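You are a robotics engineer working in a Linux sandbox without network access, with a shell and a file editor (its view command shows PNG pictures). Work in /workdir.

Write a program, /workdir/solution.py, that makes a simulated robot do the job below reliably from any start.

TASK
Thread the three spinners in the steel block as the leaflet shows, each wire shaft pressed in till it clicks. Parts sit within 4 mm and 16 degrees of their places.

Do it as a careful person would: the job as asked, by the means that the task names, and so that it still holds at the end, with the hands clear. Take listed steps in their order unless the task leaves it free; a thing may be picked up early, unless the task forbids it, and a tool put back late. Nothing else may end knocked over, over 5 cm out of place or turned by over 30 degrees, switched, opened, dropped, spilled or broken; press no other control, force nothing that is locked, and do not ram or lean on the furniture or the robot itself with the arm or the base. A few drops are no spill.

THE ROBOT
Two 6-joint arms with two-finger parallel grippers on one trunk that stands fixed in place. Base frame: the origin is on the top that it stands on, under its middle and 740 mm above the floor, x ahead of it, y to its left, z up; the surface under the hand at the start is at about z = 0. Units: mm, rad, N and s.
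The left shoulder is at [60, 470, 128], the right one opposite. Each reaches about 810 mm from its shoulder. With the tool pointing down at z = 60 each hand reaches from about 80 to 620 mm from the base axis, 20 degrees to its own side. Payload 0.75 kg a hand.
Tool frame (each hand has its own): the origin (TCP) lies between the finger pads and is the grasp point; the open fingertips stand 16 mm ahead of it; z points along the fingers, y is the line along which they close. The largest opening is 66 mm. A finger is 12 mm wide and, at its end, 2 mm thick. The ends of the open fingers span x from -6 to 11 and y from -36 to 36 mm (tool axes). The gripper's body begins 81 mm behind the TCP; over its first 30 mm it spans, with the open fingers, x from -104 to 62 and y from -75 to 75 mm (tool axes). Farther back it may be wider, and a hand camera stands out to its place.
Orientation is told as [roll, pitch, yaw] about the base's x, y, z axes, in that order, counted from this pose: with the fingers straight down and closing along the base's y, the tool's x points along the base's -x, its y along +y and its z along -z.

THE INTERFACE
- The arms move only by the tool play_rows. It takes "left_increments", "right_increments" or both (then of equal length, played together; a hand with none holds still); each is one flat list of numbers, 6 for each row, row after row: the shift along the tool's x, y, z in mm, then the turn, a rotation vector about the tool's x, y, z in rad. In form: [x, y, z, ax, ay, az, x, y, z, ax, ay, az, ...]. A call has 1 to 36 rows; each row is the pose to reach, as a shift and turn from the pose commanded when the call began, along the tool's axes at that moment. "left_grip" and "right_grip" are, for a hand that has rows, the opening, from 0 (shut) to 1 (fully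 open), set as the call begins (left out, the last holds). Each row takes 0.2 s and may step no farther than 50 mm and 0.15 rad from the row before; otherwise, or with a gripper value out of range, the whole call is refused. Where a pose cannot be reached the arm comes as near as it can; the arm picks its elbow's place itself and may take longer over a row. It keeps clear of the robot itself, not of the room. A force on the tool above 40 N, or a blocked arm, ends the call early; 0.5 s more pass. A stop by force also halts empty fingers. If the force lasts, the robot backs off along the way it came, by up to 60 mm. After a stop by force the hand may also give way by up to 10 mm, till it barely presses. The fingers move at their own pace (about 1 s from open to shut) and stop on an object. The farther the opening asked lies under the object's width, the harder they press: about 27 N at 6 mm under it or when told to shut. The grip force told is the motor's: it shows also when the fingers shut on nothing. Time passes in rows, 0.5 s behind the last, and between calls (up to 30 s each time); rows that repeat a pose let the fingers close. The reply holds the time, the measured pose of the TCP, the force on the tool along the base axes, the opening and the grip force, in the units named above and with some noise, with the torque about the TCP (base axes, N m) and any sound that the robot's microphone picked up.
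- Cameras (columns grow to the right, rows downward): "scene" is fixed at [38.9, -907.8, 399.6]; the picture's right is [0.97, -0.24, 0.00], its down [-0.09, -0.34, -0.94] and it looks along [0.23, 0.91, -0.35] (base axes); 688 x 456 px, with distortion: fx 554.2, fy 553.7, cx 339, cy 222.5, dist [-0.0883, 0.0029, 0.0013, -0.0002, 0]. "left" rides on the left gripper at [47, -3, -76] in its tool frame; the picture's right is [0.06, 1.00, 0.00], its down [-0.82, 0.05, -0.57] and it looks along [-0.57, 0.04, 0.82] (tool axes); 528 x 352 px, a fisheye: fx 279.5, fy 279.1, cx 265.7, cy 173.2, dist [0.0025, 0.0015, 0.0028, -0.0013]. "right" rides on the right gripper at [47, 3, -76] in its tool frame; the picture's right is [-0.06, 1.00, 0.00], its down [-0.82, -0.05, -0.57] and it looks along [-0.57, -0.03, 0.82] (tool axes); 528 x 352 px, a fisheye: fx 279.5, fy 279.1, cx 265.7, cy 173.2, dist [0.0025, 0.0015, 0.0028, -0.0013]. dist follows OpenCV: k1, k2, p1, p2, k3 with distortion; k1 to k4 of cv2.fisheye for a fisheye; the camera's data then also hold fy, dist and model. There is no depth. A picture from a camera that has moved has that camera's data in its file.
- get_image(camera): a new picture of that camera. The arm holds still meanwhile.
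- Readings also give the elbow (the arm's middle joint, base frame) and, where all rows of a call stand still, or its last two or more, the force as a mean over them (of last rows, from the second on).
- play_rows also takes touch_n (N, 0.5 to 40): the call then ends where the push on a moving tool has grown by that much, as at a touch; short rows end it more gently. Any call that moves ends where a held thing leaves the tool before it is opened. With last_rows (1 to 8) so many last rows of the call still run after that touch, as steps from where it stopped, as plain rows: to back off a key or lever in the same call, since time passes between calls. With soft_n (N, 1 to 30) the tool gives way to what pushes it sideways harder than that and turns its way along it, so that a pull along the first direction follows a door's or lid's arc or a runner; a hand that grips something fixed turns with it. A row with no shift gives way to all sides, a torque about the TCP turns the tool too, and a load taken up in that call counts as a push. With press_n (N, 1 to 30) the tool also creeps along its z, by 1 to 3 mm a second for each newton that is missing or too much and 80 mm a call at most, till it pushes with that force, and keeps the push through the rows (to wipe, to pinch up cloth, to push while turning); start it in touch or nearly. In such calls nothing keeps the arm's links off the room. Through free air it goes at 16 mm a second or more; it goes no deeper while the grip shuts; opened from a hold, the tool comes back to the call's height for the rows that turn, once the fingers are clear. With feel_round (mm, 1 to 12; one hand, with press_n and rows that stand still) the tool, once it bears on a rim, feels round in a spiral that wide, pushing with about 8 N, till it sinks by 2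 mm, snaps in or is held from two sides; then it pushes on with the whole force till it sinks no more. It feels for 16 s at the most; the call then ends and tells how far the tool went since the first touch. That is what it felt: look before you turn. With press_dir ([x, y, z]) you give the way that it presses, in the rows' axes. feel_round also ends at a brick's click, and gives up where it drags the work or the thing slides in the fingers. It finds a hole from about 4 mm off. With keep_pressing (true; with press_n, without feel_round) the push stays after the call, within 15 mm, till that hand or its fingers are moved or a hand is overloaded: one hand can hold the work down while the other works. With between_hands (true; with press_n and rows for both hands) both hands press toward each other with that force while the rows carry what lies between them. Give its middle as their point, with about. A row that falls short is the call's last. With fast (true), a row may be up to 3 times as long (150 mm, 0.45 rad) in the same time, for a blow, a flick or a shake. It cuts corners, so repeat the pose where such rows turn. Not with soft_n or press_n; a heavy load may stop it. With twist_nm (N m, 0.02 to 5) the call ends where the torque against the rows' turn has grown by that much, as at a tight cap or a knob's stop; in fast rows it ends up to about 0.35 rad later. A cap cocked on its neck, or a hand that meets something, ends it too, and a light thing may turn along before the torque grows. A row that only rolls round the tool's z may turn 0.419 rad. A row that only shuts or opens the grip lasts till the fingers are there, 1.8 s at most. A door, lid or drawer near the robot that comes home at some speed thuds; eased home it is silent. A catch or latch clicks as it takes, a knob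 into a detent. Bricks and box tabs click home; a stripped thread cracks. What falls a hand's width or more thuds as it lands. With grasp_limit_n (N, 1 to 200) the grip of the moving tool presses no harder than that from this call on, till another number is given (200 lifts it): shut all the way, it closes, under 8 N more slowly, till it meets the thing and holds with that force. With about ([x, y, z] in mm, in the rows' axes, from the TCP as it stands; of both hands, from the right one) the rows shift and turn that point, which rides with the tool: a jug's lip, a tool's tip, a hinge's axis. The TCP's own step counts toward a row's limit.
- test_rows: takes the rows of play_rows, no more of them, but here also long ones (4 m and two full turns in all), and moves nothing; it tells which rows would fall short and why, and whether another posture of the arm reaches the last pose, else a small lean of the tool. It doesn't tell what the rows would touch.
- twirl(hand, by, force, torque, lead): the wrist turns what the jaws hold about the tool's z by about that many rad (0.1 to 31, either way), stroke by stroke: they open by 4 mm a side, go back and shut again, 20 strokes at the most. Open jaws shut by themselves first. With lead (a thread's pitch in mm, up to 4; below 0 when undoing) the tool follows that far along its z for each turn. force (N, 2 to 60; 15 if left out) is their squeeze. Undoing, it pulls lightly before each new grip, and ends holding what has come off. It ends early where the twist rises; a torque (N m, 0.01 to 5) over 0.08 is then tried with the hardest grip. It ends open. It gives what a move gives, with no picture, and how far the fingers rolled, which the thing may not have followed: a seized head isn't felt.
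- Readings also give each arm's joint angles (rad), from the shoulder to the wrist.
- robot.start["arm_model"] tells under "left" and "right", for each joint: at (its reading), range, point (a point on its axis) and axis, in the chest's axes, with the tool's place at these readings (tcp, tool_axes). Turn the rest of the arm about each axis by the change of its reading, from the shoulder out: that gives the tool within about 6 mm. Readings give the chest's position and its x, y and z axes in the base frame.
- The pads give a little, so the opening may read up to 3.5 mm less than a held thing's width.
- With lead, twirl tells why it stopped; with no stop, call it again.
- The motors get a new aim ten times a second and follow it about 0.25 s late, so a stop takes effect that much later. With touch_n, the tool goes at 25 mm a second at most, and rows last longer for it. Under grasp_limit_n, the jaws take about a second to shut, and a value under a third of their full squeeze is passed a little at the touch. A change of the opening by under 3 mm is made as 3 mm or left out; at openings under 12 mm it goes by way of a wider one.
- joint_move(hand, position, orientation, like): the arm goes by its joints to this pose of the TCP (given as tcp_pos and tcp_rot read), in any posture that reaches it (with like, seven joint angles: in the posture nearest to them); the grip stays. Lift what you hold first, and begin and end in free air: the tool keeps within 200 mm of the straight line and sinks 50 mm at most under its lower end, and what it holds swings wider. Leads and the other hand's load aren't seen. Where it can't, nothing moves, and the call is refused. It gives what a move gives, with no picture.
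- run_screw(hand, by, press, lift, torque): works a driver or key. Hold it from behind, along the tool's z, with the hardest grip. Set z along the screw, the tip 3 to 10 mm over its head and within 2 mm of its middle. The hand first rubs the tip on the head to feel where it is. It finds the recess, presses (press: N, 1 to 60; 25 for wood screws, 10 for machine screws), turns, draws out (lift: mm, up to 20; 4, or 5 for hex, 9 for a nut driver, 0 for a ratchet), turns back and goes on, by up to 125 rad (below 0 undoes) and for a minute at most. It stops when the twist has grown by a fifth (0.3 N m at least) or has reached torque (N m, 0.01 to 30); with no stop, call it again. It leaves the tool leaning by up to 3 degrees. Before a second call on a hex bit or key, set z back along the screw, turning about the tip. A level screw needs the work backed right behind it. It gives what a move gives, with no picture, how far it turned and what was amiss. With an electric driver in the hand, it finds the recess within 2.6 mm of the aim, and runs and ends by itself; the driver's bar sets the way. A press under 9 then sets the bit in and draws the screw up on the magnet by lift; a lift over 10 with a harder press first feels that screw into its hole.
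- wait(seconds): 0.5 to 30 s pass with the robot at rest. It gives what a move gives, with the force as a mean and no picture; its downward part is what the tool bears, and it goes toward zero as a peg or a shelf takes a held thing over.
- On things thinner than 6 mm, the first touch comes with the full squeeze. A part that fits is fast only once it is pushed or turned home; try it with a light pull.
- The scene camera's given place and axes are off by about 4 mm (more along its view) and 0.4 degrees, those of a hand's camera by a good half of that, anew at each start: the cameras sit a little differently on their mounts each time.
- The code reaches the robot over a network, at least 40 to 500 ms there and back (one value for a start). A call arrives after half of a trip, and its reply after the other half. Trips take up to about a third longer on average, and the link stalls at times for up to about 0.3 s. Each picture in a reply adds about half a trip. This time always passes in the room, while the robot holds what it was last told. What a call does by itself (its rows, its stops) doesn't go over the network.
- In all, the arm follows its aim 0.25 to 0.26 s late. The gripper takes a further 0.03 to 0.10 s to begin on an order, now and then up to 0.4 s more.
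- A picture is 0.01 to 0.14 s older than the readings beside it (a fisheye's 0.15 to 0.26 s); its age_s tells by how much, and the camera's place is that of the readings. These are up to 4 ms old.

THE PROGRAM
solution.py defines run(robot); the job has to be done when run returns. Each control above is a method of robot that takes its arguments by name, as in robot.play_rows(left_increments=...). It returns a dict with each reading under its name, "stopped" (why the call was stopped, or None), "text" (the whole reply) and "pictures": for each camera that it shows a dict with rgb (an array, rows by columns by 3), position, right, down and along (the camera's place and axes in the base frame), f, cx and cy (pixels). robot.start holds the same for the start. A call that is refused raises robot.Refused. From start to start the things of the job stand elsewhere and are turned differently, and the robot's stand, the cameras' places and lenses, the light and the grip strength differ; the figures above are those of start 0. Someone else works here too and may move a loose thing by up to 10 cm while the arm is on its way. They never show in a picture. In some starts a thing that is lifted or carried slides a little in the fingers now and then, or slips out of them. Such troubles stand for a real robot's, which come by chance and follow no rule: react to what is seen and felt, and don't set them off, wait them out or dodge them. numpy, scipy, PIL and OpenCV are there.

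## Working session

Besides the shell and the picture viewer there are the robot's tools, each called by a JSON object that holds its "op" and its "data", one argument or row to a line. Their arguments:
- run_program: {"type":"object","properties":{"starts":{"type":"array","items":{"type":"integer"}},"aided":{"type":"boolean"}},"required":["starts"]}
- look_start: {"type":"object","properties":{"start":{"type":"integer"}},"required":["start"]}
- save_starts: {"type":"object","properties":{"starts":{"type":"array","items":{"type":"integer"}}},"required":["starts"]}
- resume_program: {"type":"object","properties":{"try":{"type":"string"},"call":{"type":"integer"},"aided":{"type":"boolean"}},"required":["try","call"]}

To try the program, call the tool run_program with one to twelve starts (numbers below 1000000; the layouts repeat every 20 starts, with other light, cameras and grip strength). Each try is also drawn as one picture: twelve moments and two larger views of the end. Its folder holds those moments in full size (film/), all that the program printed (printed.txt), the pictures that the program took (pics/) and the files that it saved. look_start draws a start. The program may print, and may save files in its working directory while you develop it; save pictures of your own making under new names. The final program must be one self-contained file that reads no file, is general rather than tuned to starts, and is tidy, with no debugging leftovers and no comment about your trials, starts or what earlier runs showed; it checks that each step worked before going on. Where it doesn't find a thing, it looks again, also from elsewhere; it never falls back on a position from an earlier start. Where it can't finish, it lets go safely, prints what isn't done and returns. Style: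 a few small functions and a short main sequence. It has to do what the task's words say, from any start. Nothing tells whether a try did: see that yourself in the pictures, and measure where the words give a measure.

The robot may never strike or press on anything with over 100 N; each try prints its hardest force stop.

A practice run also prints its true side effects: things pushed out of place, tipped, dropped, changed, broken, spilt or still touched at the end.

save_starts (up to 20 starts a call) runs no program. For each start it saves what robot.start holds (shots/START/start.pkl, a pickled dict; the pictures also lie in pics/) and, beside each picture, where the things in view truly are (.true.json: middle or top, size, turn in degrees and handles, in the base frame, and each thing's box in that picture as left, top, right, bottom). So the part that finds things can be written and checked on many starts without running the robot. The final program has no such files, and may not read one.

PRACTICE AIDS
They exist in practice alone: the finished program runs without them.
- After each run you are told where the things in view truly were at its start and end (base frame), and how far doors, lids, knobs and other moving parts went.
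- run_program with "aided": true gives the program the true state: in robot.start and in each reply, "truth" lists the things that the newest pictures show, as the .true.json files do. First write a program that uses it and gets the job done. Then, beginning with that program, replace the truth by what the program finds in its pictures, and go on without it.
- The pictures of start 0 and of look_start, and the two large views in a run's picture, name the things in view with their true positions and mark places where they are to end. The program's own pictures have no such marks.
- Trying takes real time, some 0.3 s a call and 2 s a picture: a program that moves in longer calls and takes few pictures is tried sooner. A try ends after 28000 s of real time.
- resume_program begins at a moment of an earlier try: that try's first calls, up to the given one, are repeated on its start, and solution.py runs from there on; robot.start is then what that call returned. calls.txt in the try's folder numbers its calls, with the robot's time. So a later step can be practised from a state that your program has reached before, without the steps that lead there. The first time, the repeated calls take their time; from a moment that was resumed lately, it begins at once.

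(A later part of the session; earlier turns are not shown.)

```bash
cd /workdir; cat src/50_room* src/55_shapes*
```

```text
# ---------------------------------------------------------------- clearance of gripper and arm

def highest(normals, offsets, points):
    """How far each point lies outside the farthest of some planes."""
    heights = normals.astype(points.dtype) @ points.reshape(-1, 3).T
    heights += offsets.astype(points.dtype)[:, None]
    return heights.max(0).reshape(points.shape[:-1])


class Solid:
    """A convex piece of the gripper in the tool's frame; jaw tells which way it travels on opening."""

    def __init__(self, corners, jaw=0):
        hull = ConvexHull(corners)
        self.faces, self.jaw = np.unique(hull.equations.round(6), axis=0), jaw
        self.outline = np.unique(np.linspace(corners[:, None], corners[None], 5).reshape(-1, 3), axis=0)
        self.outline = self.outline[(abs(self.outline @ self.faces[:, :3].T + self.faces[:, 3]) < 0.01).sum(1) >= 2]

    def gap(self, points, opening):
        offset = self.faces[:, 3] - self.faces[:, 1] * self.jaw * opening / 2
        return highest(self.faces[:, :3], offset, points)

    def hit(self, origin, rays, opening, margin):
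        """How far along each ray this piece begins, grown by the margin; infinity where the ray misses."""
        height = self.faces[:, :3] @ (origin - [0, self.jaw * opening / 2, 0]) + self.faces[:, 3] - margin
        slope = rays @ self.faces[:, :3].T
        at = -height / np.where(slope == 0, 1e-9, slope)
        enter, leave = np.where(slope < 0, at, 0).max(-1), np.where(slope >= 0, at, np.inf).min(-1)
        return np.where(enter < leave, enter, np.inf)

    def edges(self, opening):
        return self.outline + [0, self.jaw * opening / 2, 0]


FINGERS = [Solid(corners * [1, jaw, 1], jaw) for corners in (
    np.vstack([grid((-5, 9.5), (0, 3), 16), grid((-30, 30), (0, 40), -73)]),
    grid((-30, 30), (14, 42), (-42, -73))) for jaw in (1, -1)]
GRIPPER = FINGERS + [Solid(grid((-25, 25), (-79, 79), (-103, -72))), Solid(grid((20, 64), (-12, 12), (-96, -71))),
                     Solid(grid((-121, -35), (-25, 25), (-143, -95))), Solid(grid((-42, 40), (-40, 40), (-235, -100)))]
FOREARM_RADIUS, LOAD_RADIUS = 47.0, 3.0
# About how far the gripper moves for one rad of each joint.
LEVER = np.array([500.0, 500, 400, 200, 220, 130])


def rod(a, b, radius, spacing=5.0):
    """Balls (x, y, z, radius) along a line."""
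    a, b = np.asarray(a, float), np.asarray(b, float)
    points = np.linspace(a, b, int(np.linalg.norm(b - a) / spacing) + 2)
    return np.c_[points, np.broadcast_to(radius, len(points))]


class Slab:
    """A box in the room: its middle, its axes and half its size."""

    def __init__(self, middle, axes, half):
        self.middle, self.axes, self.half = np.asarray(middle, float), axes, np.asarray(half, float)

    def gap(self, points):
        normals = np.vstack([self.axes.T, -self.axes.T])
        return highest(normals, -normals @ self.middle - np.tile(self.half, 2), points)


WALL = Slab((0, 1085, 0), np.eye(3), (2000, 500, 2000))


class Room:
    """What one hand has to keep clear of: balls (x, y, z, radius), slabs, the table and the robot."""

    def __init__(self, hand, other, balls=(), slabs=()):
        p, _, elbow, wrist = other.arm.forward(other.joints)
        robot = [rod((0, 0, 0), (-150, 0, 500), 60, 40), rod(other.arm.shoulder, elbow, 70, 50),
                 rod(elbow, wrist, 60, 50), rod(wrist, p, 110, 50), np.r_[hand.arm.shoulder - 40 * UP, 70][None]]
        self.hand, self.balls, self.slabs = hand, np.vstack(robot + list(balls)), [WALL] + list(slabs)
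        self.sunk = 0.0

    def to_slabs(self, points):
        points = points + self.sunk * UP
        return np.min([points[..., 2]] + [s.gap(points) for s in self.slabs], 0)

    def to_balls(self, points, balls):
        return (cdist(points.reshape(-1, 3), balls[:, :3]) - balls[:, 3]).min(1, initial=99).reshape(points.shape[:-1])

    def gaps(self, q, opening, load=None):
        """For each posture: the least gap of the fingers with their load (points in the tool's frame), and of the rest."""
        p, R, elbow, wrist = self.hand.arm.forward(q)
        near = self.balls[cdist((p + wrist) / 2, self.balls[:, :3]).min(0) < 220 + self.balls[:, 3]]
        local, radii = ((near[:, :3] - p[:, None]) @ R).astype(np.float32), near[:, 3].astype(np.float32)
        gaps = [np.minimum((solid.gap(local, opening) - radii).min(1, initial=99),
                           self.to_slabs(p[:, None] + solid.edges(opening) @ flip(R)).min(1)) for solid in GRIPPER]
        forearm = np.linspace(elbow, wrist, 9, axis=1)
        gaps.append(np.minimum(self.to_balls(forearm, self.balls[self.balls[:, 2] + self.balls[:, 3] > 60]),
                               self.to_slabs(forearm)).min(1) - FOREARM_RADIUS)
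        front = np.minimum(gaps[0], gaps[1])
        if load is not None:
            points = p[:, None] + load @ flip(R)
            front = np.minimum(front, np.minimum(self.to_balls(points, near), self.to_slabs(points)).min(1) - LOAD_RADIUS)
        return front, np.min(gaps[2:], 0)

    def room_at(self, q, opening, load=None):
        """The least gap of anything on the arm; far below zero outside the arm's limits."""
        fine, gap = self.hand.arm.allows(q, 0.02), np.full(len(q), -99.0)
        if fine.any():
            front, rest = self.gaps(q[fine], opening, load)
            gap[fine] = np.minimum(front, rest - 4)
        return gap

    def route(self, goal, wanted):
        """Postures to pass on the way to a goal, with more room the farther they are from both ends; or None."""
        ends, opening, load = np.array([self.hand.joints, goal]), self.hand.opening, self.hand.held and self.hand.held.load()
        at_ends = self.room_at(ends, opening, load)
        p, R = self.hand.arm.forward(ends)[:2]

        def free(q):
            away = cdist(q * LEVER, ends * LEVER)
            least = np.minimum(wanted, (at_ends - 1 + 0.08 * away).min(1))
            return self.room_at(q, opening, load) > np.where(away.min(1) < 150, least, np.maximum(least, 0))

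        raised = [np.r_[waist, 0.0, 1.35, end[3:]] for waist in (*ends[:, 0], 0.8) for end in ends]
        above = np.vstack(raised + [self.hand.arm.inverse(p + rise * UP - back * R[..., 2], R)
                                    for rise in (0, 25, 60, 120, 200) for back in (0, 40) if rise or back])
        way = shortest_way(np.vstack([ends, above[free(above)]]), free)
        return grown_way(ends, free) if way is None else way

    def travel(self, goal):
        for wanted, step in ((22.0, 36.0), (12.0, 24.0), (6.0, 14.0), (2.5, 8.0)):
            way = self.route(goal, wanted)
            if way is not None:
                note('  narrow way', wanted) if wanted < 20 else 0  #D
                return self.hand.swing(way, step)
        note('  no way', self.hand.joints * 57.3, goal * 57.3, self.gaps(np.array([self.hand.joints, goal]), self.hand.opening, self.hand.held and self.hand.held.load()), self.hand.pose[0], self.hand.arm.forward(goal)[0])  #D
        raise Stopped('no free way')

    def pictures_from(self, postures):
        views = []
        for q in postures:
            self.travel(q)
            views.append(self.hand.look())
        return views


def passable(a, b, free):
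    return free(np.linspace(a, b, int(np.linalg.norm((b - a) * LEVER) / 12) + 3)[1:-1]).all()


def shortest_way(nodes, free, known=()):
    """The nodes after the first on the shortest free way to the second; links are checked only as they come up."""
    length, checked = cdist(nodes * LEVER, nodes * LEVER) + 30, set(known)
    while True:
        before = sparse.csgraph.dijkstra(length, indices=1, return_predecessors=True)[1]
        if before[0] < 0:
            return None
        way = [0]
        while way[-1] != 1:
            way.append(before[way[-1]])
        for a, b in zip(way, way[1:]):
            if (a, b) not in checked and not passable(nodes[a], nodes[b], free):
                length[a, b] = length[b, a] = 0
                break
            checked.add((a, b))
        else:
            return nodes[way[1:]]


def grown_way(ends, free, rounds=120):
    """A way between two postures, found by growing a tree of free steps from each till they meet; or None."""
    rng, trees = np.random.default_rng(0), [[[end]] for end in ends]
    for k in range(rounds):
        tips = [np.array([branch[-1] for branch in tree]) for tree in trees]
        own, other = tips[k % 2], tips[1 - k % 2]
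        aims = rng.choice(np.vstack(tips), 10) + rng.normal(size=(10, 6)) * rng.uniform(40, 300) / LEVER
        nearest = cdist(aims * LEVER, own * LEVER).argmin(1)
        steps = own[nearest] + unit((aims - own[nearest]) * LEVER) / LEVER * np.arange(12, 121, 12)[:, None, None]
        counts = free(steps.reshape(-1, 6)).reshape(-1, 10).cumprod(0).sum(0)
        grown = [trees[k % 2][nearest[j]] + [steps[counts[j] - 1, j]] for j in np.flatnonzero(counts)]
        trees[k % 2] += grown
        for branch in grown[:3]:
            met = trees[1 - k % 2][np.linalg.norm((other - branch[-1]) * LEVER, axis=1).argmin()]
            if passable(branch[-1], met[-1], free):
                inner = (branch + met[::-1])[::-1 if k % 2 else 1][1:-1]
                order = [0, *range(2, len(inner) + 2), 1]
                return shortest_way(np.vstack([ends, inner]), free, zip(order, order[1:]))
    return None


# ---------------------------------------------------------------- what the things look like

# Mean and spread of log brightness, log red/green and log green/blue, with the table as the grey of 125.
MATERIALS = {
    'grey': ((-0.10, 0.00, 0.00), (0.35, 0.03, 0.035)),
    'wood': ((0.02, 0.17, 0.31), (0.28, 0.035, 0.07)),
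    'white': ((0.40, 0.02, 0.03), (0.18, 0.03, 0.045)),
    'black': ((-0.90, 0.07, 0.09), (0.32, 0.07, 0.11)),
    'brass': ((-0.32, 0.25, 0.77), (0.38, 0.06, 0.17)),
    'purple': ((-0.45, 0.30, -0.57), (0.40, 0.08, 0.17)),
    'green': ((-0.64, -0.28, 0.90), (0.42, 0.11, 0.25)),
    'orange': ((-0.66, 0.66, 0.68), (0.42, 0.11, 0.22)),
    'red': ((-0.50, 0.93, 0.14), (0.32, 0.19, 0.10)),
    'yellow': ((-0.06, 0.14, 1.05), (0.25, 0.035, 0.22)),
}


def colour_features(rgb):
    red, green, blue = np.moveaxis(np.log((rgb + 8.0) / 133), -1, 0)
    return np.stack([(red + green + blue) / 3, red - green, green - blue], -1)


def belief_tables():
    """For each material, how sure a colour (in steps of 4) is to be of it."""
    grid = colour_features(np.mgrid[2:256:4, 2:256:4, 2:256:4].reshape(3, -1).T)
    odds = {name: (1 + (((grid - mean) / spread) ** 2).sum(1) / 8) ** -5.5 / np.prod(spread)
            for name, (mean, spread) in MATERIALS.items()}
    total = sum(odds.values())
    tables = {name: (o / total).astype(np.float32) for name, o in odds.items()}
    tables['steel'] = tables['grey'] + tables['white'] + 0.5 * tables['black']
    tables['silver'] = 0.3 * tables['grey'] + tables['white']
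    return tables


BELIEF = belief_tables()


def belief(rgb, material, shade=1.0):
    """How sure each colour is to be of a material that may be so many times darker than in the open."""
    steps = [np.clip(rgb * gain, 0, 255).astype(np.int32) >> 2 for gain in {1.0, shade ** 0.5, shade}]
    return np.max([BELIEF[material][(s[..., 0] << 12) + (s[..., 1] << 6) + s[..., 2]] for s in steps], 0)


class Piece:
    """A convex piece of a thing, and at how many spots its outline is looked for.

    A piece that faces one way is a mark on the surface; one of two points is a thin line.
    """

    def __init__(self, points, material, spots, weight=1.0, faces=None):
        self.points, self.material, self.spots = np.asarray(points, float), material, spots
        self.weight, self.faces = weight, faces
        self.hull = ConvexHull(self.points) if faces is None and len(points) > 2 else None

    def skin(self):
        """Small balls all over its surface."""
        if len(self.points) == 2:
            return rod(*self.points, 1.0, 3.0)
        corners = self.points[self.hull.simplices]
        points = np.linspace(corners, np.roll(corners, 1, 1), 12).reshape(-1, 3)
        points = points[np.unique(points // 4.5, axis=0, return_index=True)[1]]
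        return np.c_[points, np.full(len(points), 0.5)]


def lathe(*profile):
    """Points of a body that is round about z, from (radius, height) pairs."""
    angle = np.arange(24) * np.pi / 12
    return np.vstack([np.c_[r * np.cos(angle + k / 8), r * np.sin(angle + k / 8), np.full(24, z)]
                      for k, (r, z) in enumerate(profile)])


def holes(height):
    return [Piece(lathe((2.0, z)), 'hole', 10, 0.5, faces) for z, faces in ((height - 0.5, UP), (0.5, -UP))]


def spoon():
    """Points of the blade's egg-shaped lens; it hangs toward +x."""
    ring, angle = np.repeat([1.0, 0.75, -0.75], 40), np.tile(np.arange(40) * np.pi / 20, 3)
    along, across = abs(ring) * np.cos(angle), abs(ring) * np.sin(angle)
    flat = np.c_[1.8 * np.sign(ring) * np.sqrt(1 - ring ** 2), 16.05 * across * (1 + 0.21 * along), -22.9 * (1 + along)]
    return flat @ about(1, -0.39).T + [8.87, 0, 8.3]


class Shape:
    """A kind of thing: its pieces in its own frame, whose z runs up the hole from the lower mouth."""

    def __init__(self, kind, colour, pieces):
        self.kind, self.colour, self.pieces = kind, colour, pieces
        self.points = np.vstack([piece.points for piece in pieces])
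        self.middle = (pieces[0].points.min(0) + pieces[0].points.max(0)) / 2
        self.least_score = 0.025 if colour == 'silver' else 0.07
        self.balls = np.vstack([np.zeros((0, 4))] + [piece.skin() for piece in pieces if piece.faces is None])

    def __str__(self):
        return f'{self.colour} {self.kind}'


def bead(colour):
    height = np.linspace(-6, 6, 11)
    return Shape('bead', colour, [Piece(lathe(*zip(np.sqrt(6.6 ** 2 - height ** 2), height + 6)), colour, 32)] + holes(12))


def skirt(colour):
    return Shape('skirt', colour, [Piece(lathe((15.4, 2.3), (15.1, 11), (12.2, 23), (7.9, 34)), colour, 48, 0.2),
                                   Piece(lathe((7.35, 34), (7.35, 46.5), (6.4, 48)), colour, 32)] + holes(48)[:1])


def blade(colour):
    return Shape('blade', colour, [Piece(spoon(), 'brass' if colour == 'gold' else 'silver', 60),
                                   Piece(lathe((3.9, 0), (3.9, 11.8)), 'brass', 28)] + holes(11.8))


WEIGHT = Shape('weight', 'brass', [Piece(lathe((5.6, 0), (6.55, 2), (6.8, 6), (6.75, 12.5), (5.9, 19.4), (3.7, 25.3)), 'brass', 44)] + holes(25.3))
WIRE_TIP, EYE_END = 141.0, -17.0
WIRE = Shape('wire', 'steel', [Piece(lathe((3.6, 0), (3.6, 39.5)), 'steel', 40, 0.5), Piece(lathe((6, -3), (6, 0)), 'brass', 24),
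                               Piece(lathe((3.9, 39.5), (1.3, 43.5)), 'brass', 16),
                               Piece([(0, 0, 46), (0, 0, WIRE_TIP)], 'steel', 30)])


# ---------------------------------------------------------------- fitting a shape's outline to pictures

FAN = np.stack([f(np.arange(48) * np.pi / 24) for f in (np.cos, np.sin)], 1)


def outline(shape, eyes):
    """Spots on a shape's outline as seen from these eyes (in its frame), their outward normals and their weights."""
    ahead = unit(unit(shape.points - eyes[:, None]).mean(1))
    aside = unit(np.cross(ahead, [0.31, 0.52, 0.8]))
    fan = FAN @ np.stack([aside, np.cross(ahead, aside)], 1)
    each = np.arange(len(eyes))[:, None]

    def flat(points):
        rays = points - eyes[:, None]
        return rays / np.maximum(rays @ ahead[..., None], 1.0)

    spots, normals, limits = [], [], []
    for piece in shape.pieces:
        reach = flat(piece.points) @ flip(fan)
        corners = piece.points[reach.argmax(1)]
        sides = np.roll(corners, -1, 1) - corners
        length = np.linalg.norm(flat(corners + sides) - flat(corners), axis=-1) + 1e-12
        ends = length.cumsum(1)
        at = (np.arange(piece.spots) + 0.5) / piece.spots * ends[:, -1:]
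        k = (at[..., None] > ends[:, None]).sum(-1)
        spots.append(corners[each, k] + sides[each, k] * (1 - (ends[each, k] - at) / length[each, k])[..., None])
        normals.append(unit(np.cross(sides[each, k], spots[-1] - eyes[:, None])))
        limits.append(reach.max(1)[:, None] + 0.002)
    weights = []
    for piece, on_piece in zip(shape.pieces, spots):
        reach = flat(on_piece) @ flip(fan)
        weight = np.full(on_piece.shape[:2], piece.weight)
        if piece.faces is not None:
            weight *= unit(eyes[:, None] - on_piece) @ piece.faces > 0.3
        for other, limit in zip(shape.pieces, limits):
            if other is not piece and other.hull:
                if piece.faces is None or not np.isclose(other.points[:, 2], piece.points[0, 2], atol=0.6).any():
                    weight *= ~(reach < limit).all(-1)
        weights.append(weight)
    return np.concatenate(spots, 1), np.concatenate(normals, 1), np.concatenate(weights, 1)


def edge_signs(piece, colours, shade):
    """How much each step (of 0.6 pixels) along the normals looks like this piece's outline, from 0 to 1."""
    bright = colours[..., 4:-4, :].mean(-1) + 30
    if len(piece.points) == 2:
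        colours = ndimage.uniform_filter1d(colours, 3, axis=1)
        left, right = (colours[..., 4:-4, :] - colours[..., s, :] for s in (slice(None, -8), slice(8, None)))
        ridge = np.sqrt(np.maximum((left * right).sum(-1), 0)) / bright
        return ridge ** 2 / (ridge ** 2 + 0.15 ** 2)
    change = colours[..., 5:-3, :] - colours[..., 3:-5, :]
    if piece.material == 'hole':
        edge = np.maximum(change.mean(-1), 0) / bright
        return edge ** 2 / (edge ** 2 + 0.15 ** 2)
    edge = np.linalg.norm(change, axis=-1) / bright
    own = belief(colours, piece.material, shade)
    inside, outside = (own[..., :-8] + own[..., 2:-6]) / 2, (own[..., 8:] + own[..., 6:-2]) / 2
    return edge ** 2 / (edge ** 2 + 0.15 ** 2) * (0.12 + 0.88 * inside) * (1 - 0.7 * outside)


def read_outline(shape, p, R, views, blur, grown, pivot):
    """For each spot of the outline: pose lever, how far out the edge seems (pixels), its trust, its weight, its match."""
    eyes = (np.array([v.p for v in views]) - p) @ R
    spots, normals, weights = outline(shape, eyes)
    pixel = np.linalg.norm(spots - eyes[:, None], axis=-1, keepdims=True) / 280
    reach = int(blur * 2.4 / 0.6) + 1
    steps = 0.6 * np.arange(-reach - 4, reach + 5)
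    colours, seen = [], []
    for view, at, out in zip(views, p + spots @ R.T, normals * pixel @ R.T):
        start = view.pixels(at)
        where = (start[:, None] + (steps + grown)[:, None] * (view.pixels(at + out) - start)[:, None]).astype(np.float32)
        colours.append(cv2.remap(view.balanced(), where[..., 0], where[..., 1], cv2.INTER_LINEAR))
        seen.append(cv2.remap(view.uncovered(), where[..., 0], where[..., 1], cv2.INTER_NEAREST))
    colours, seen, steps = np.array(colours, np.float32), np.array(seen, bool), steps[4:-4]
    parts = np.split(colours, np.cumsum([piece.spots for piece in shape.pieces])[:-1], 1)
    signs = np.concatenate([edge_signs(*pair, views[0].shade) for pair in zip(shape.pieces, parts)], 1) * seen[..., 4:-4]
    weights = weights * seen[..., reach + 2:reach + 7].all(-1)
    odds = signs ** 2 * np.exp(-0.5 * (steps / blur) ** 2) + 1e-9
    total = odds.sum(-1)
    mean = odds @ steps / total
    sharp = np.clip(1 - (odds @ steps ** 2 / total - mean ** 2) / blur ** 2, 0.4, 1)
    levers = np.concatenate([normals, np.cross(spots - pivot, normals)], -1) / pixel
    match = signs[..., reach - 1:reach + 2].max(-1)
    return levers, mean / sharp, sharp * total / (total + 0.03 * blur), weights, match


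class Sighting:
    """A shape's pose, with how well it matches the pictures and how well they pin it down."""

    def __init__(self, shape, p, R):
        self.shape, self.p, self.R = shape, np.array(p, float), np.array(R, float)
        self.match, self.score, self.spread = 0.0, 0.0, np.full(6, np.inf)

    def at(self, local):
        return self.p + np.asarray(local, float) @ self.R.T

    def depth_of(self, points):
        """How far inside the thing each point lies; below zero outside."""
        local = np.c_[(points - self.p) @ self.R, np.ones(len(points))]
        return np.max([-(local @ piece.hull.equations.T).max(1) for piece in self.shape.pieces if piece.hull], 0)

    def in_frame(self, p, R):
        """The same pose, told in the frame (p, R)."""
        return Sighting(self.shape, (self.p - p) @ R, R.T @ self.R)

    def from_frame(self, p, R):
        return Sighting(self.shape, p + R @ self.p, R @ self.R)

    @property
    def balls(self):
        return np.c_[self.at(self.shape.balls[:, :3]), self.shape.balls[:, 3]]

    @property
    def middle(self):
        return self.at(self.shape.middle)

    @property
    def axis(self):
        return self.R[:, 2]

    @property
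    def heading(self):
        return np.arctan2(self.R[1, 0], self.R[0, 0])


def fit(guess, views, shift=8.0, swivel=0.4, blurs=(4, 3, 2, 1.5, 1, 1, 1), axes=np.eye(3), pivot=None):
    """The pose near a guess at which the outline meets the edges in the pictures.

    shift and swivel tell how far off the guess may be, along and about the given axes through the pivot.
    """
    shape, pivot = guess.shape, guess.shape.middle if pivot is None else pivot
    place, R, grown, own = guess.at(pivot), guess.R, 0.0, guess.R.T @ axes
    prior = block_diag(*(own / np.square(leeway) @ own.T for leeway in (shift, swivel)), 0.3 ** -2)
    for blur in blurs:
        levers, offsets, trust, weights, match = read_outline(shape, place - R @ pivot, R, views, blur, grown, pivot)
        levers = np.concatenate([levers, np.ones_like(levers[..., :1])], -1).reshape(-1, 7)
        weighted = levers.T * (trust * weights).ravel() / blur ** 2
        normal = weighted @ levers + prior
        moved = np.r_[(place - guess.at(pivot)) @ guess.R, rotvec(guess.R.T @ R), grown]
        step = np.linalg.solve(normal, weighted @ offsets.ravel() - prior @ moved)
        place, R, grown = place + R @ step[:3], R @ turn(step[3:6]), grown + step[6]
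    found = Sighting(shape, place - R @ pivot, R)
    found.match = (match * weights).sum() / (weights.sum() + 2)
    found.spread = np.sqrt(np.diag(np.linalg.inv(normal)))[:6]
    return found


def share_of(material, points, views, shade=1.0):
    """The share of these points (a set for each picture) that show this material."""
    beliefs = []
    for view, own in zip(views, points):
        where = view.pixels(own)[None].astype(np.float32)
        clear = cv2.remap(view.uncovered(), where, None, cv2.INTER_NEAREST) > 0
        beliefs.extend(belief(cv2.remap(view.balanced(), where, None, cv2.INTER_LINEAR)[clear], material, shade))
    return (np.sum(beliefs) + 0.3) / (len(beliefs) + 1)


def contrast(seen, views):
    """How well a sighting's pieces are filled with their colours, and what lies round the main piece is not."""
    spots, normals, _ = outline(seen.shape, (np.array([v.p for v in views]) - seen.p) @ seen.R)
    main, filled = seen.shape.pieces[0], []
    for piece, rim in zip(seen.shape.pieces, np.split(spots, np.cumsum([p.spots for p in seen.shape.pieces]), 1)):
        if piece.hull:
            middle = piece.points.mean(0)
            inner = seen.at(middle + np.hstack([0.3 * (rim - middle), 0.7 * (rim - middle)]))
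            filled.append(share_of(piece.material, inner, views, views[0].shade))
    round_it = main.material != 'steel' and share_of(main.material, seen.at(spots + 3 * normals)[:, :main.spots], views)
    return np.prod(filled) ** (1 / len(filled)) * (1 - round_it)


def best_fit(guesses, views, **options):
    """Of the fits that start from these guesses, the one whose outline and colours agree best with the pictures."""
    fits = [fit(guess, views, **options) for guess in guesses]
    for seen in fits:
        seen.score = seen.match * contrast(seen, views)
    return max(fits, key=lambda s: s.score)


def line_profile(view, points, offsets):
    """The sideways direction, and how clearly a thin line shows at these offsets (mm) beside an upright row of points."""
    aside = unit(np.cross(points[0] - view.p, UP))
    flank = max(1.1, np.linalg.norm(points[0] - view.p) / 100)
    where = [view.pixels(points[:, None] + (offsets + d)[:, None] * aside).astype(np.float32) for d in (0, -flank, flank)]
    line, left, right = (cv2.blur(cv2.remap(view.balanced(), w, None, cv2.INTER_LINEAR).astype(np.float32), (1, 7)) for w in where)
    seen = np.min([cv2.erode(cv2.remap(view.uncovered(), w, None, cv2.INTER_NEAREST), np.ones((7, 1))) for w in where], 0)
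    ridge = np.sqrt(np.maximum(((line - left) * (line - right)).sum(-1), 0)) / (line.mean(-1) + 30)
    return aside, (seen * ridge / (ridge + 0.06)).sum(0) / (seen.sum(0) + 8)


def find_line(views, low, high, leeway):
    """How far an upright wire stands from where it is expected, and in how many pictures it shows there."""
    offsets, shifts = np.arange(-8, 8.01, 0.1), grid(np.arange(-5, 5.1, 0.2), np.arange(-5, 5.1, 0.2), 0)
    profiles = [line_profile(view, np.linspace(low, high, 60), offsets) for view in views]
    score = sum(np.interp(shifts @ aside, offsets, profile) for aside, profile in profiles)
    best = shifts[np.argmax(score - 0.03 * (shifts ** 2).sum(1) / leeway ** 2)]
    normal, pull, count = np.eye(3) / leeway ** 2, np.zeros(3), 0
    for aside, profile in profiles:
        near = abs(offsets - best @ aside) < 0.9
        peak = np.maximum(profile - 0.5 * (profile[near].max() + np.median(profile)), 0) * near
        if profile[near].max() > np.median(profile) + 0.1:
            normal, pull = normal + np.outer(aside, aside) / 0.2 ** 2, pull + aside * (peak @ offsets / peak.sum()) / 0.2 ** 2
            count += 1
    return np.linalg.solve(normal, pull), count


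# The tilts (degrees, about the thing's y) at which each kind comes to rest, and the headings tried for each.
RESTS = {'bead': [(0, 1)], 'weight': [(0, 1), (90, 8)], 'skirt': [(0, 1), (100, 8)], 'blade': [(-48, 10), (116, 10)],
         'wire': [(90, 24)]}


def best_views(views, point, count=7):
    """The nearest pictures that show this point."""
    def shows(view):
        return (abs(view.pixels(point) - view.lens.centre) < [250, 162]).all() and np.isinf(
            view.to_fingers(unit(point - view.p)[None], 2.0))[0]
    return sorted(filter(shows, views), key=lambda v: np.linalg.norm(v.p - point))[:count]


def identify(shape, point, views):
    """The best pose of a shape whose middle is near this point, however it may lie."""
    pixel = np.mean([np.linalg.norm(v.p - point) for v in views]) / 280
    coarse = np.maximum(np.array([5.0, 4.0, 3.0, 2.0]) / pixel * np.ptp(shape.pieces[0].points, axis=0).max() / 45, 2)
    poses = [about(2, 2 * np.pi * k / count) @ about(1, np.radians(tilt))
             for tilt, count in RESTS[shape.kind] for k in range(count)]
    swivel = 0.01 if shape.kind == 'bead' else 0.4
    rough = [fit(Sighting(shape, point - R @ shape.middle, R), views, swivel=swivel, blurs=[*coarse, 1.5]) for R in poses]
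    return best_fit(sorted(rough, key=lambda s: -s.match)[:3], views, swivel=swivel, blurs=(2, 2, 1.5, 1, 1, 1))
```

```bash
cd /workdir; cat src/58* src/60* src/62* src/64*
```

```text
# ---------------------------------------------------------------- the leaflet's recipe

SKIRTS = {colour: skirt(colour) for colour in ('purple', 'green', 'orange')}
BEADS = {colour: bead(colour) for colour in ('white', 'yellow', 'black', 'purple', 'red')}
GOLD, SILVER = blade('gold'), blade('silver')
# The leaflet's steps in their order: what goes on the wire at each label.
STEPS = [{'purple': WIRE, 'green': WIRE, 'orange': WIRE},
         SKIRTS,
         {'purple': WEIGHT, 'green': WEIGHT, 'orange': WEIGHT},
         {'purple': BEADS['white'], 'green': BEADS['yellow'], 'orange': BEADS['black']},
         {'purple': BEADS['purple'], 'green': GOLD, 'orange': GOLD},
         {'purple': SILVER, 'green': BEADS['red'], 'orange': BEADS['white']},
         {'purple': BEADS['red']}]
# The way the blades point, from the direction purple to orange.
BLADE_HEADING = np.radians(-21.0)


# ---------------------------------------------------------------- the survey of the table

SURVEY_HEIGHT = 240.0
# x, y, heading and lean (degrees) of the right hand; the left hand's poses are their mirror images.
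SURVEY_POSES = [(300, -60, 60, 15), (170, -10, 10, 5), (200, -70, -30, 35), (320, -40, -90, -15), (430, -70, -70, -20),
                (430, -150, -100, 5), (430, -250, -70, -30), (330, -280, 0, 0), (440, -170, 20, 60), (180, -160, 20, 15),
                (290, -430, 60, 25), (420, -330, 140, 15), (440, -380, 100, -15), (220, -410, 10, -5)]


def parked(hand):
    return hand.arm.inverse(np.array([260.0, -400.0 * hand.side, 280.0]), tool_axes(0.0))


def survey(hands):
    """Pictures of the whole table from well above the tallest things."""
    views, slabs = [], [Slab((300, 0, 0), np.eye(3), (300, 600, 180))]
    for hand, other in (hands, hands[::-1]):
        Room(hand, other, slabs=slabs).travel(parked(hand))
    for hand, other in (hands, hands[::-1]):
        room, (x, y, heading, lean) = Room(hand, other, slabs=slabs), np.array(SURVEY_POSES).T
        places = np.c_[x, y * hand.side, np.full(len(x), SURVEY_HEIGHT)]
        views += room.pictures_from(hand.arm.inverse(places, tool_axes(np.radians(heading * hand.side), np.radians(lean))))
        room.travel(parked(hand))
    return views


# ---------------------------------------------------------------- finding things in the survey's pictures

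CELL = 3.0
GROUND = np.mgrid[60:570:CELL, -560:580:CELL].transpose(1, 2, 0)


def from_above(views, height, materials):
    """For each material, a map of how much the pictures agree that it is there at this height."""
    points = np.dstack([GROUND, np.full(GROUND.shape[:2], height)])
    sums, total = np.zeros((len(materials),) + GROUND.shape[:2]), 0.3
    for view in views:
        where = view.pixels(points).astype(np.float32)
        colours = cv2.remap(view.balanced(), where[..., 0], where[..., 1], cv2.INTER_LINEAR)
        weight = cv2.remap(view.uncovered(), where[..., 0], where[..., 1], cv2.INTER_NEAREST) * np.minimum(
            (view.p[2] - height) / np.linalg.norm(points - view.p, axis=-1) + 0.1, 1) ** 4
        sums += [weight * belief(colours, m) for m in materials]
        total = total + weight
    return dict(zip(materials, sums / total))


def pattern_pose(maps, pattern, headings):
    """Where a pattern of patches (material, x range, y range, weight) fits the maps best: position and axes."""
    grid, best = np.mgrid[-168:169:CELL, -168:169:CELL].transpose(1, 2, 0), []
    for R in about(2, np.radians(headings)):
        x, y = np.moveaxis(grid @ R[:2, :2], -1, 0)
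        kernels = {material: 0 for material, *_ in pattern}
        for material, xs, ys, weight in pattern:
            patch = (x > xs[0]) & (x < xs[1]) & (y > ys[0]) & (y < ys[1])
            kernels[material] += patch * weight / patch.sum()
        score = sum(cv2.filter2D(maps[m], -1, k, borderType=cv2.BORDER_CONSTANT) for m, k in kernels.items())
        best.append((score.max(), np.r_[GROUND.reshape(-1, 2)[score.argmax()], 0], R))
    return max(best, key=lambda b: b[0])[1:]


def marks(colour, x):
    """The hole and the coloured label of one station of the block."""
    return [Piece(lathe((4.8, BLOCK_TOP)) + [x, 0, 0], 'hole', 24, faces=UP),
            Piece(grid((x - 25, x + 25), (-27, -19), BLOCK_TOP + 0.4), colour, 40, faces=UP)]


STATIONS = {'purple': -95.0, 'green': 0.0, 'orange': 95.0}
BLOCK_TOP, BOARD_TOP, RACK_TOP = 22.0, 12.0, 30.0
BLOCK = Shape('block', 'steel', [Piece(grid((-130, 130), (-30, 30), (0, BLOCK_TOP)), 'steel', 60, 0.15)]
              + [piece for station in STATIONS.items() for piece in marks(*station)])
BOARD = Shape('board', 'wooden', [Piece(grid((-110, 110), (-100, 100), (0, BOARD_TOP)), 'wood', 120, 0.3),
                                  Piece(grid((-107, -95), (-45, 45), BOARD_TOP), 'white', 60, faces=UP)])
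# x, y and top of the pegs on the left and on the right board, and the places in the rack.
PEGS = {-1: [(x, y, top) for x, top in ((5, 70), (-70, 32)) for y in (-62, 0, 62)],
        1: [(55, y, 78) for y in (-62, 0, 62)] + [(-18, y, 30) for y in (-46, 0, 46)] + [(-70, y, 30) for y in (-69, -23, 23, 69)]}
RACK = [(85.0, y, RACK_TOP + 3) for y in (-62, 0, 62)]


def find_board(views, wood, side):
    own = {'wood': wood * (GROUND[..., 1] * side < 0)}
    pattern = [('wood', (-110, 110), (-100, 100), 2.4), ('wood', (-122, 122), (-112, 112), -2.0)]
    guess = Sighting(BOARD, *pattern_pose(own, pattern, np.arange(-44, 45, 4)))
    return fit(guess, best_views(views, guess.middle, 12), swivel=(1e-3, 1e-3, 0.05))


def find_block(views, before=None):
    pattern = [(colour, (x - 25 - rim, x + 25 + rim), (-27 - rim, -19 + rim), weight)
               for colour, x in STATIONS.items() for rim, weight in ((0, 1.0), (9, -1.0))]
    guess = Sighting(BLOCK, *pattern_pose(from_above(views, BLOCK_TOP, list(STATIONS)), pattern, np.arange(0, 360, 4)))
    fits = [fit(g, best_views(views, g.middle, 12), swivel=(1e-3, 1e-3, 0.05)) for g in (guess, before) if g]
    return max(fits, key=lambda s: s.match)


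def find_leaflet(spots):
    """The slab that the leaflet on its stand fills, from the spots of the calibration that lie on it."""
    spots = spots[(spots[:, 0] > 400) & (spots[:, 2] > 20) & (abs(spots[:, 1]) < 400)]
    rows = np.c_[spots[:, 1:], np.ones(len(spots))]
    plane = least_squares(lambda c: rows @ c - spots[:, 0], [0, 0.57, 480], loss='cauchy').x
    back = unit([1, -plane[0], -plane[1]])
    along = unit(np.cross(UP, back))
    on_it = spots[abs(rows @ plane - spots[:, 0]) < 3]
    y = np.percentile(on_it[:, 1], [0.5, 99.5]).mean()
    return Slab(np.array([plane[0] * y + plane[2], y, 0]) + 100 * back, np.c_[back, along, np.cross(back, along)], (102, 215, 330))


def blobs(maps, radius, count):
    """The middles of the strongest round patches of this radius, in maps of one material at several heights."""
    strength = np.array([cv2.GaussianBlur(m, (0, 0), radius / CELL / 1.6) - cv2.GaussianBlur(m, (0, 0), radius / CELL * 1.3)
                         for m in maps.values()])
    best, height = strength.max(0), np.array(list(maps))[strength.argmax(0)]
    peaks = (best == ndimage.maximum_filter(best, int(radius / CELL) * 2 + 1)) & (best > 0.02)
    return np.c_[GROUND[peaks], height[peaks]][np.argsort(-best[peaks])][:count]


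def find_parts(views, shapes, likely, known):
    """The best sightings of these shapes (one for each entry), off the known things. likely rates a shape at a point."""
    materials = sorted({shape.pieces[0].material for shape in shapes})
    maps, found = {h: from_above(views, h, materials) for h in (8.0, 19.0, 28.0, 40.0)}, []

    def vacant(points):
        return all(thing.depth_of(np.atleast_2d(points)).max() < -1.5 for thing in known + found)

    for shape in sorted(set(shapes), key=lambda s: (s.kind == 'bead', s is SILVER, s is WEIGHT, str(s))):
        main = shape.pieces[0]
        points = blobs({h: m[main.material] for h, m in maps.items()}, np.ptp(main.points[:, 1]) / 2, 60)
        points = [p for p in points if likely(shape, p) and vacant(p) and len(best_views(views, p)) > 1]
        tried = [identify(shape, p, best_views(views, p)) for p in points[:shapes.count(shape) + 3]]
        for seen in sorted(tried, key=lambda s: -s.score * likely(shape, s.middle + 3 * UP)):
            cores = seen.at([piece.points.mean(0) for piece in shape.pieces if piece.hull])
            if seen.score > 0.05 and vacant(cores) and sum(f.shape is shape for f in found) < shapes.count(shape):
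                found.append(seen)
    return found


# ---------------------------------------------------------------- what is known of the table

def upright(thing, height):
    """The same thing, level and at this height."""
    return Sighting(thing.shape, np.r_[thing.p[:2], height], about(2, thing.heading))


class Bench:
    """The two hands, the fixtures, the loose parts and what is on each wire so far."""

    def __init__(self, hands):
        self.hands, self.stacks, self.loose = hands, {colour: [] for colour in STATIONS}, []
        self.views, self.boards, self.block, self.leaflet = [], {}, None, None

    def other(self, hand):
        return self.hands[hand is self.hands[0]]

    def take_stock(self, views):
        """Finds the fixtures and all the parts that aren't threaded yet in the pictures of a survey."""
        wood = from_above(views, BOARD_TOP, ['wood'])['wood']
        self.views, self.boards = views, {side: find_board(views, wood, side) for side in PEGS}
        before, self.block = self.block, find_block(views, self.block)
        for thing in self.threaded():
            moved = thing.in_frame(before.p, before.R).from_frame(np.r_[self.block.p[:2], before.p[2]], self.block.R)
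            thing.p, thing.R = moved.p, moved.R
        wanted = [shape for colour in STATIONS for shape in self.missing(colour)]
        racked = [fit(Sighting(WIRE, p, np.eye(3)), best_views(views, p + 50 * UP), 3.0, 0.03) for p in self.boards[-1].at(RACK)]
        wires = sorted(racked, key=lambda w: -w.match)[:wanted.count(WIRE)]
        self.loose = wires + find_parts(views, [s for s in wanted if s is not WIRE], self.likely, wires + self.threaded())

    def likely(self, shape, point):
        """Nil inside the leaflet, the block and the boards' labels, and low far from the board that a shape belongs to."""
        barred = [Slab(board.at((-101, 0, 0)), board.R, (6, 45, BOARD_TOP + 2)) for board in self.boards.values()]
        barred += [self.leaflet, Slab(self.block.p, self.block.R, (130, 30, BLOCK_TOP))]
        home = self.boards[1 if shape.kind in ('bead', 'blade') else -1]
        return all(slab.gap(point) > 0 for slab in barred) * (1.0 if np.linalg.norm(point - home.p) < 280 else 0.4)

    def level(self):
        """Tilts and lifts the frame so that the things rest at the known heights of table, boards, pegs and rack."""
        feet = [self.block.p] + [board.at((-101, 0, 0)) for board in self.boards.values()]
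        for thing in self.loose:
            points = thing.at(thing.shape.points)
            foot = points[points[:, 2].argmin()]
            rests = np.array([RACK_TOP] if thing.shape is WIRE else [0, BOARD_TOP, 20.0])
            feet.append(foot - UP * rests[abs(foot[2] - self.block.p[2] - rests).argmin()])
        rows = np.c_[np.array(feet)[:, :2], np.ones(len(feet))]
        plane = least_squares(lambda c: rows @ c - np.array(feet)[:, 2], [0, 0, self.block.p[2]], loss='cauchy').x
        p, R = plane[2] * UP, turn([plane[1], -plane[0], 0])
        for arm in (hand.arm for hand in self.hands):
            arm.shoulder, arm.axes = (arm.shoulder - p) @ R, R.T @ arm.axes
        for view in self.views:
            view.locate()
        self.loose = [thing.in_frame(p, R) for thing in self.loose]
        self.block = upright(self.block.in_frame(p, R), 0)
        self.boards = {side: upright(board.in_frame(p, R), 0) for side, board in self.boards.items()}

    def threaded(self):
        return [thing for stack in self.stacks.values() for thing in stack]

    def missing(self, colour):
        return [step[colour] for step in STEPS if colour in step][len(self.stacks[colour]):]

    def hole(self, colour):
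        return self.block.at((STATIONS[colour], 0, BLOCK_TOP))

    def room(self, hand, but=None):
        """What this hand has to keep clear of, leaving out one thing."""
        balls = [thing.balls for thing in self.loose + self.threaded() if thing is not but]
        balls += [rod(board.at((x, y, BOARD_TOP)), board.at((x, y, top - 3.5)), 3.5)
                  for side, board in self.boards.items() for x, y, top in PEGS[side]]
        slabs = [Slab(board.p, board.R, (110, 100, BOARD_TOP)) for board in self.boards.values()]
        slabs += [Slab(self.boards[-1].at((84, 0, 0)), self.boards[-1].R, (13, 86, RACK_TOP)),
                  Slab(self.block.p, self.block.R, (130, 30, BLOCK_TOP)), self.leaflet]
        return Room(hand, self.other(hand), balls, slabs)
```

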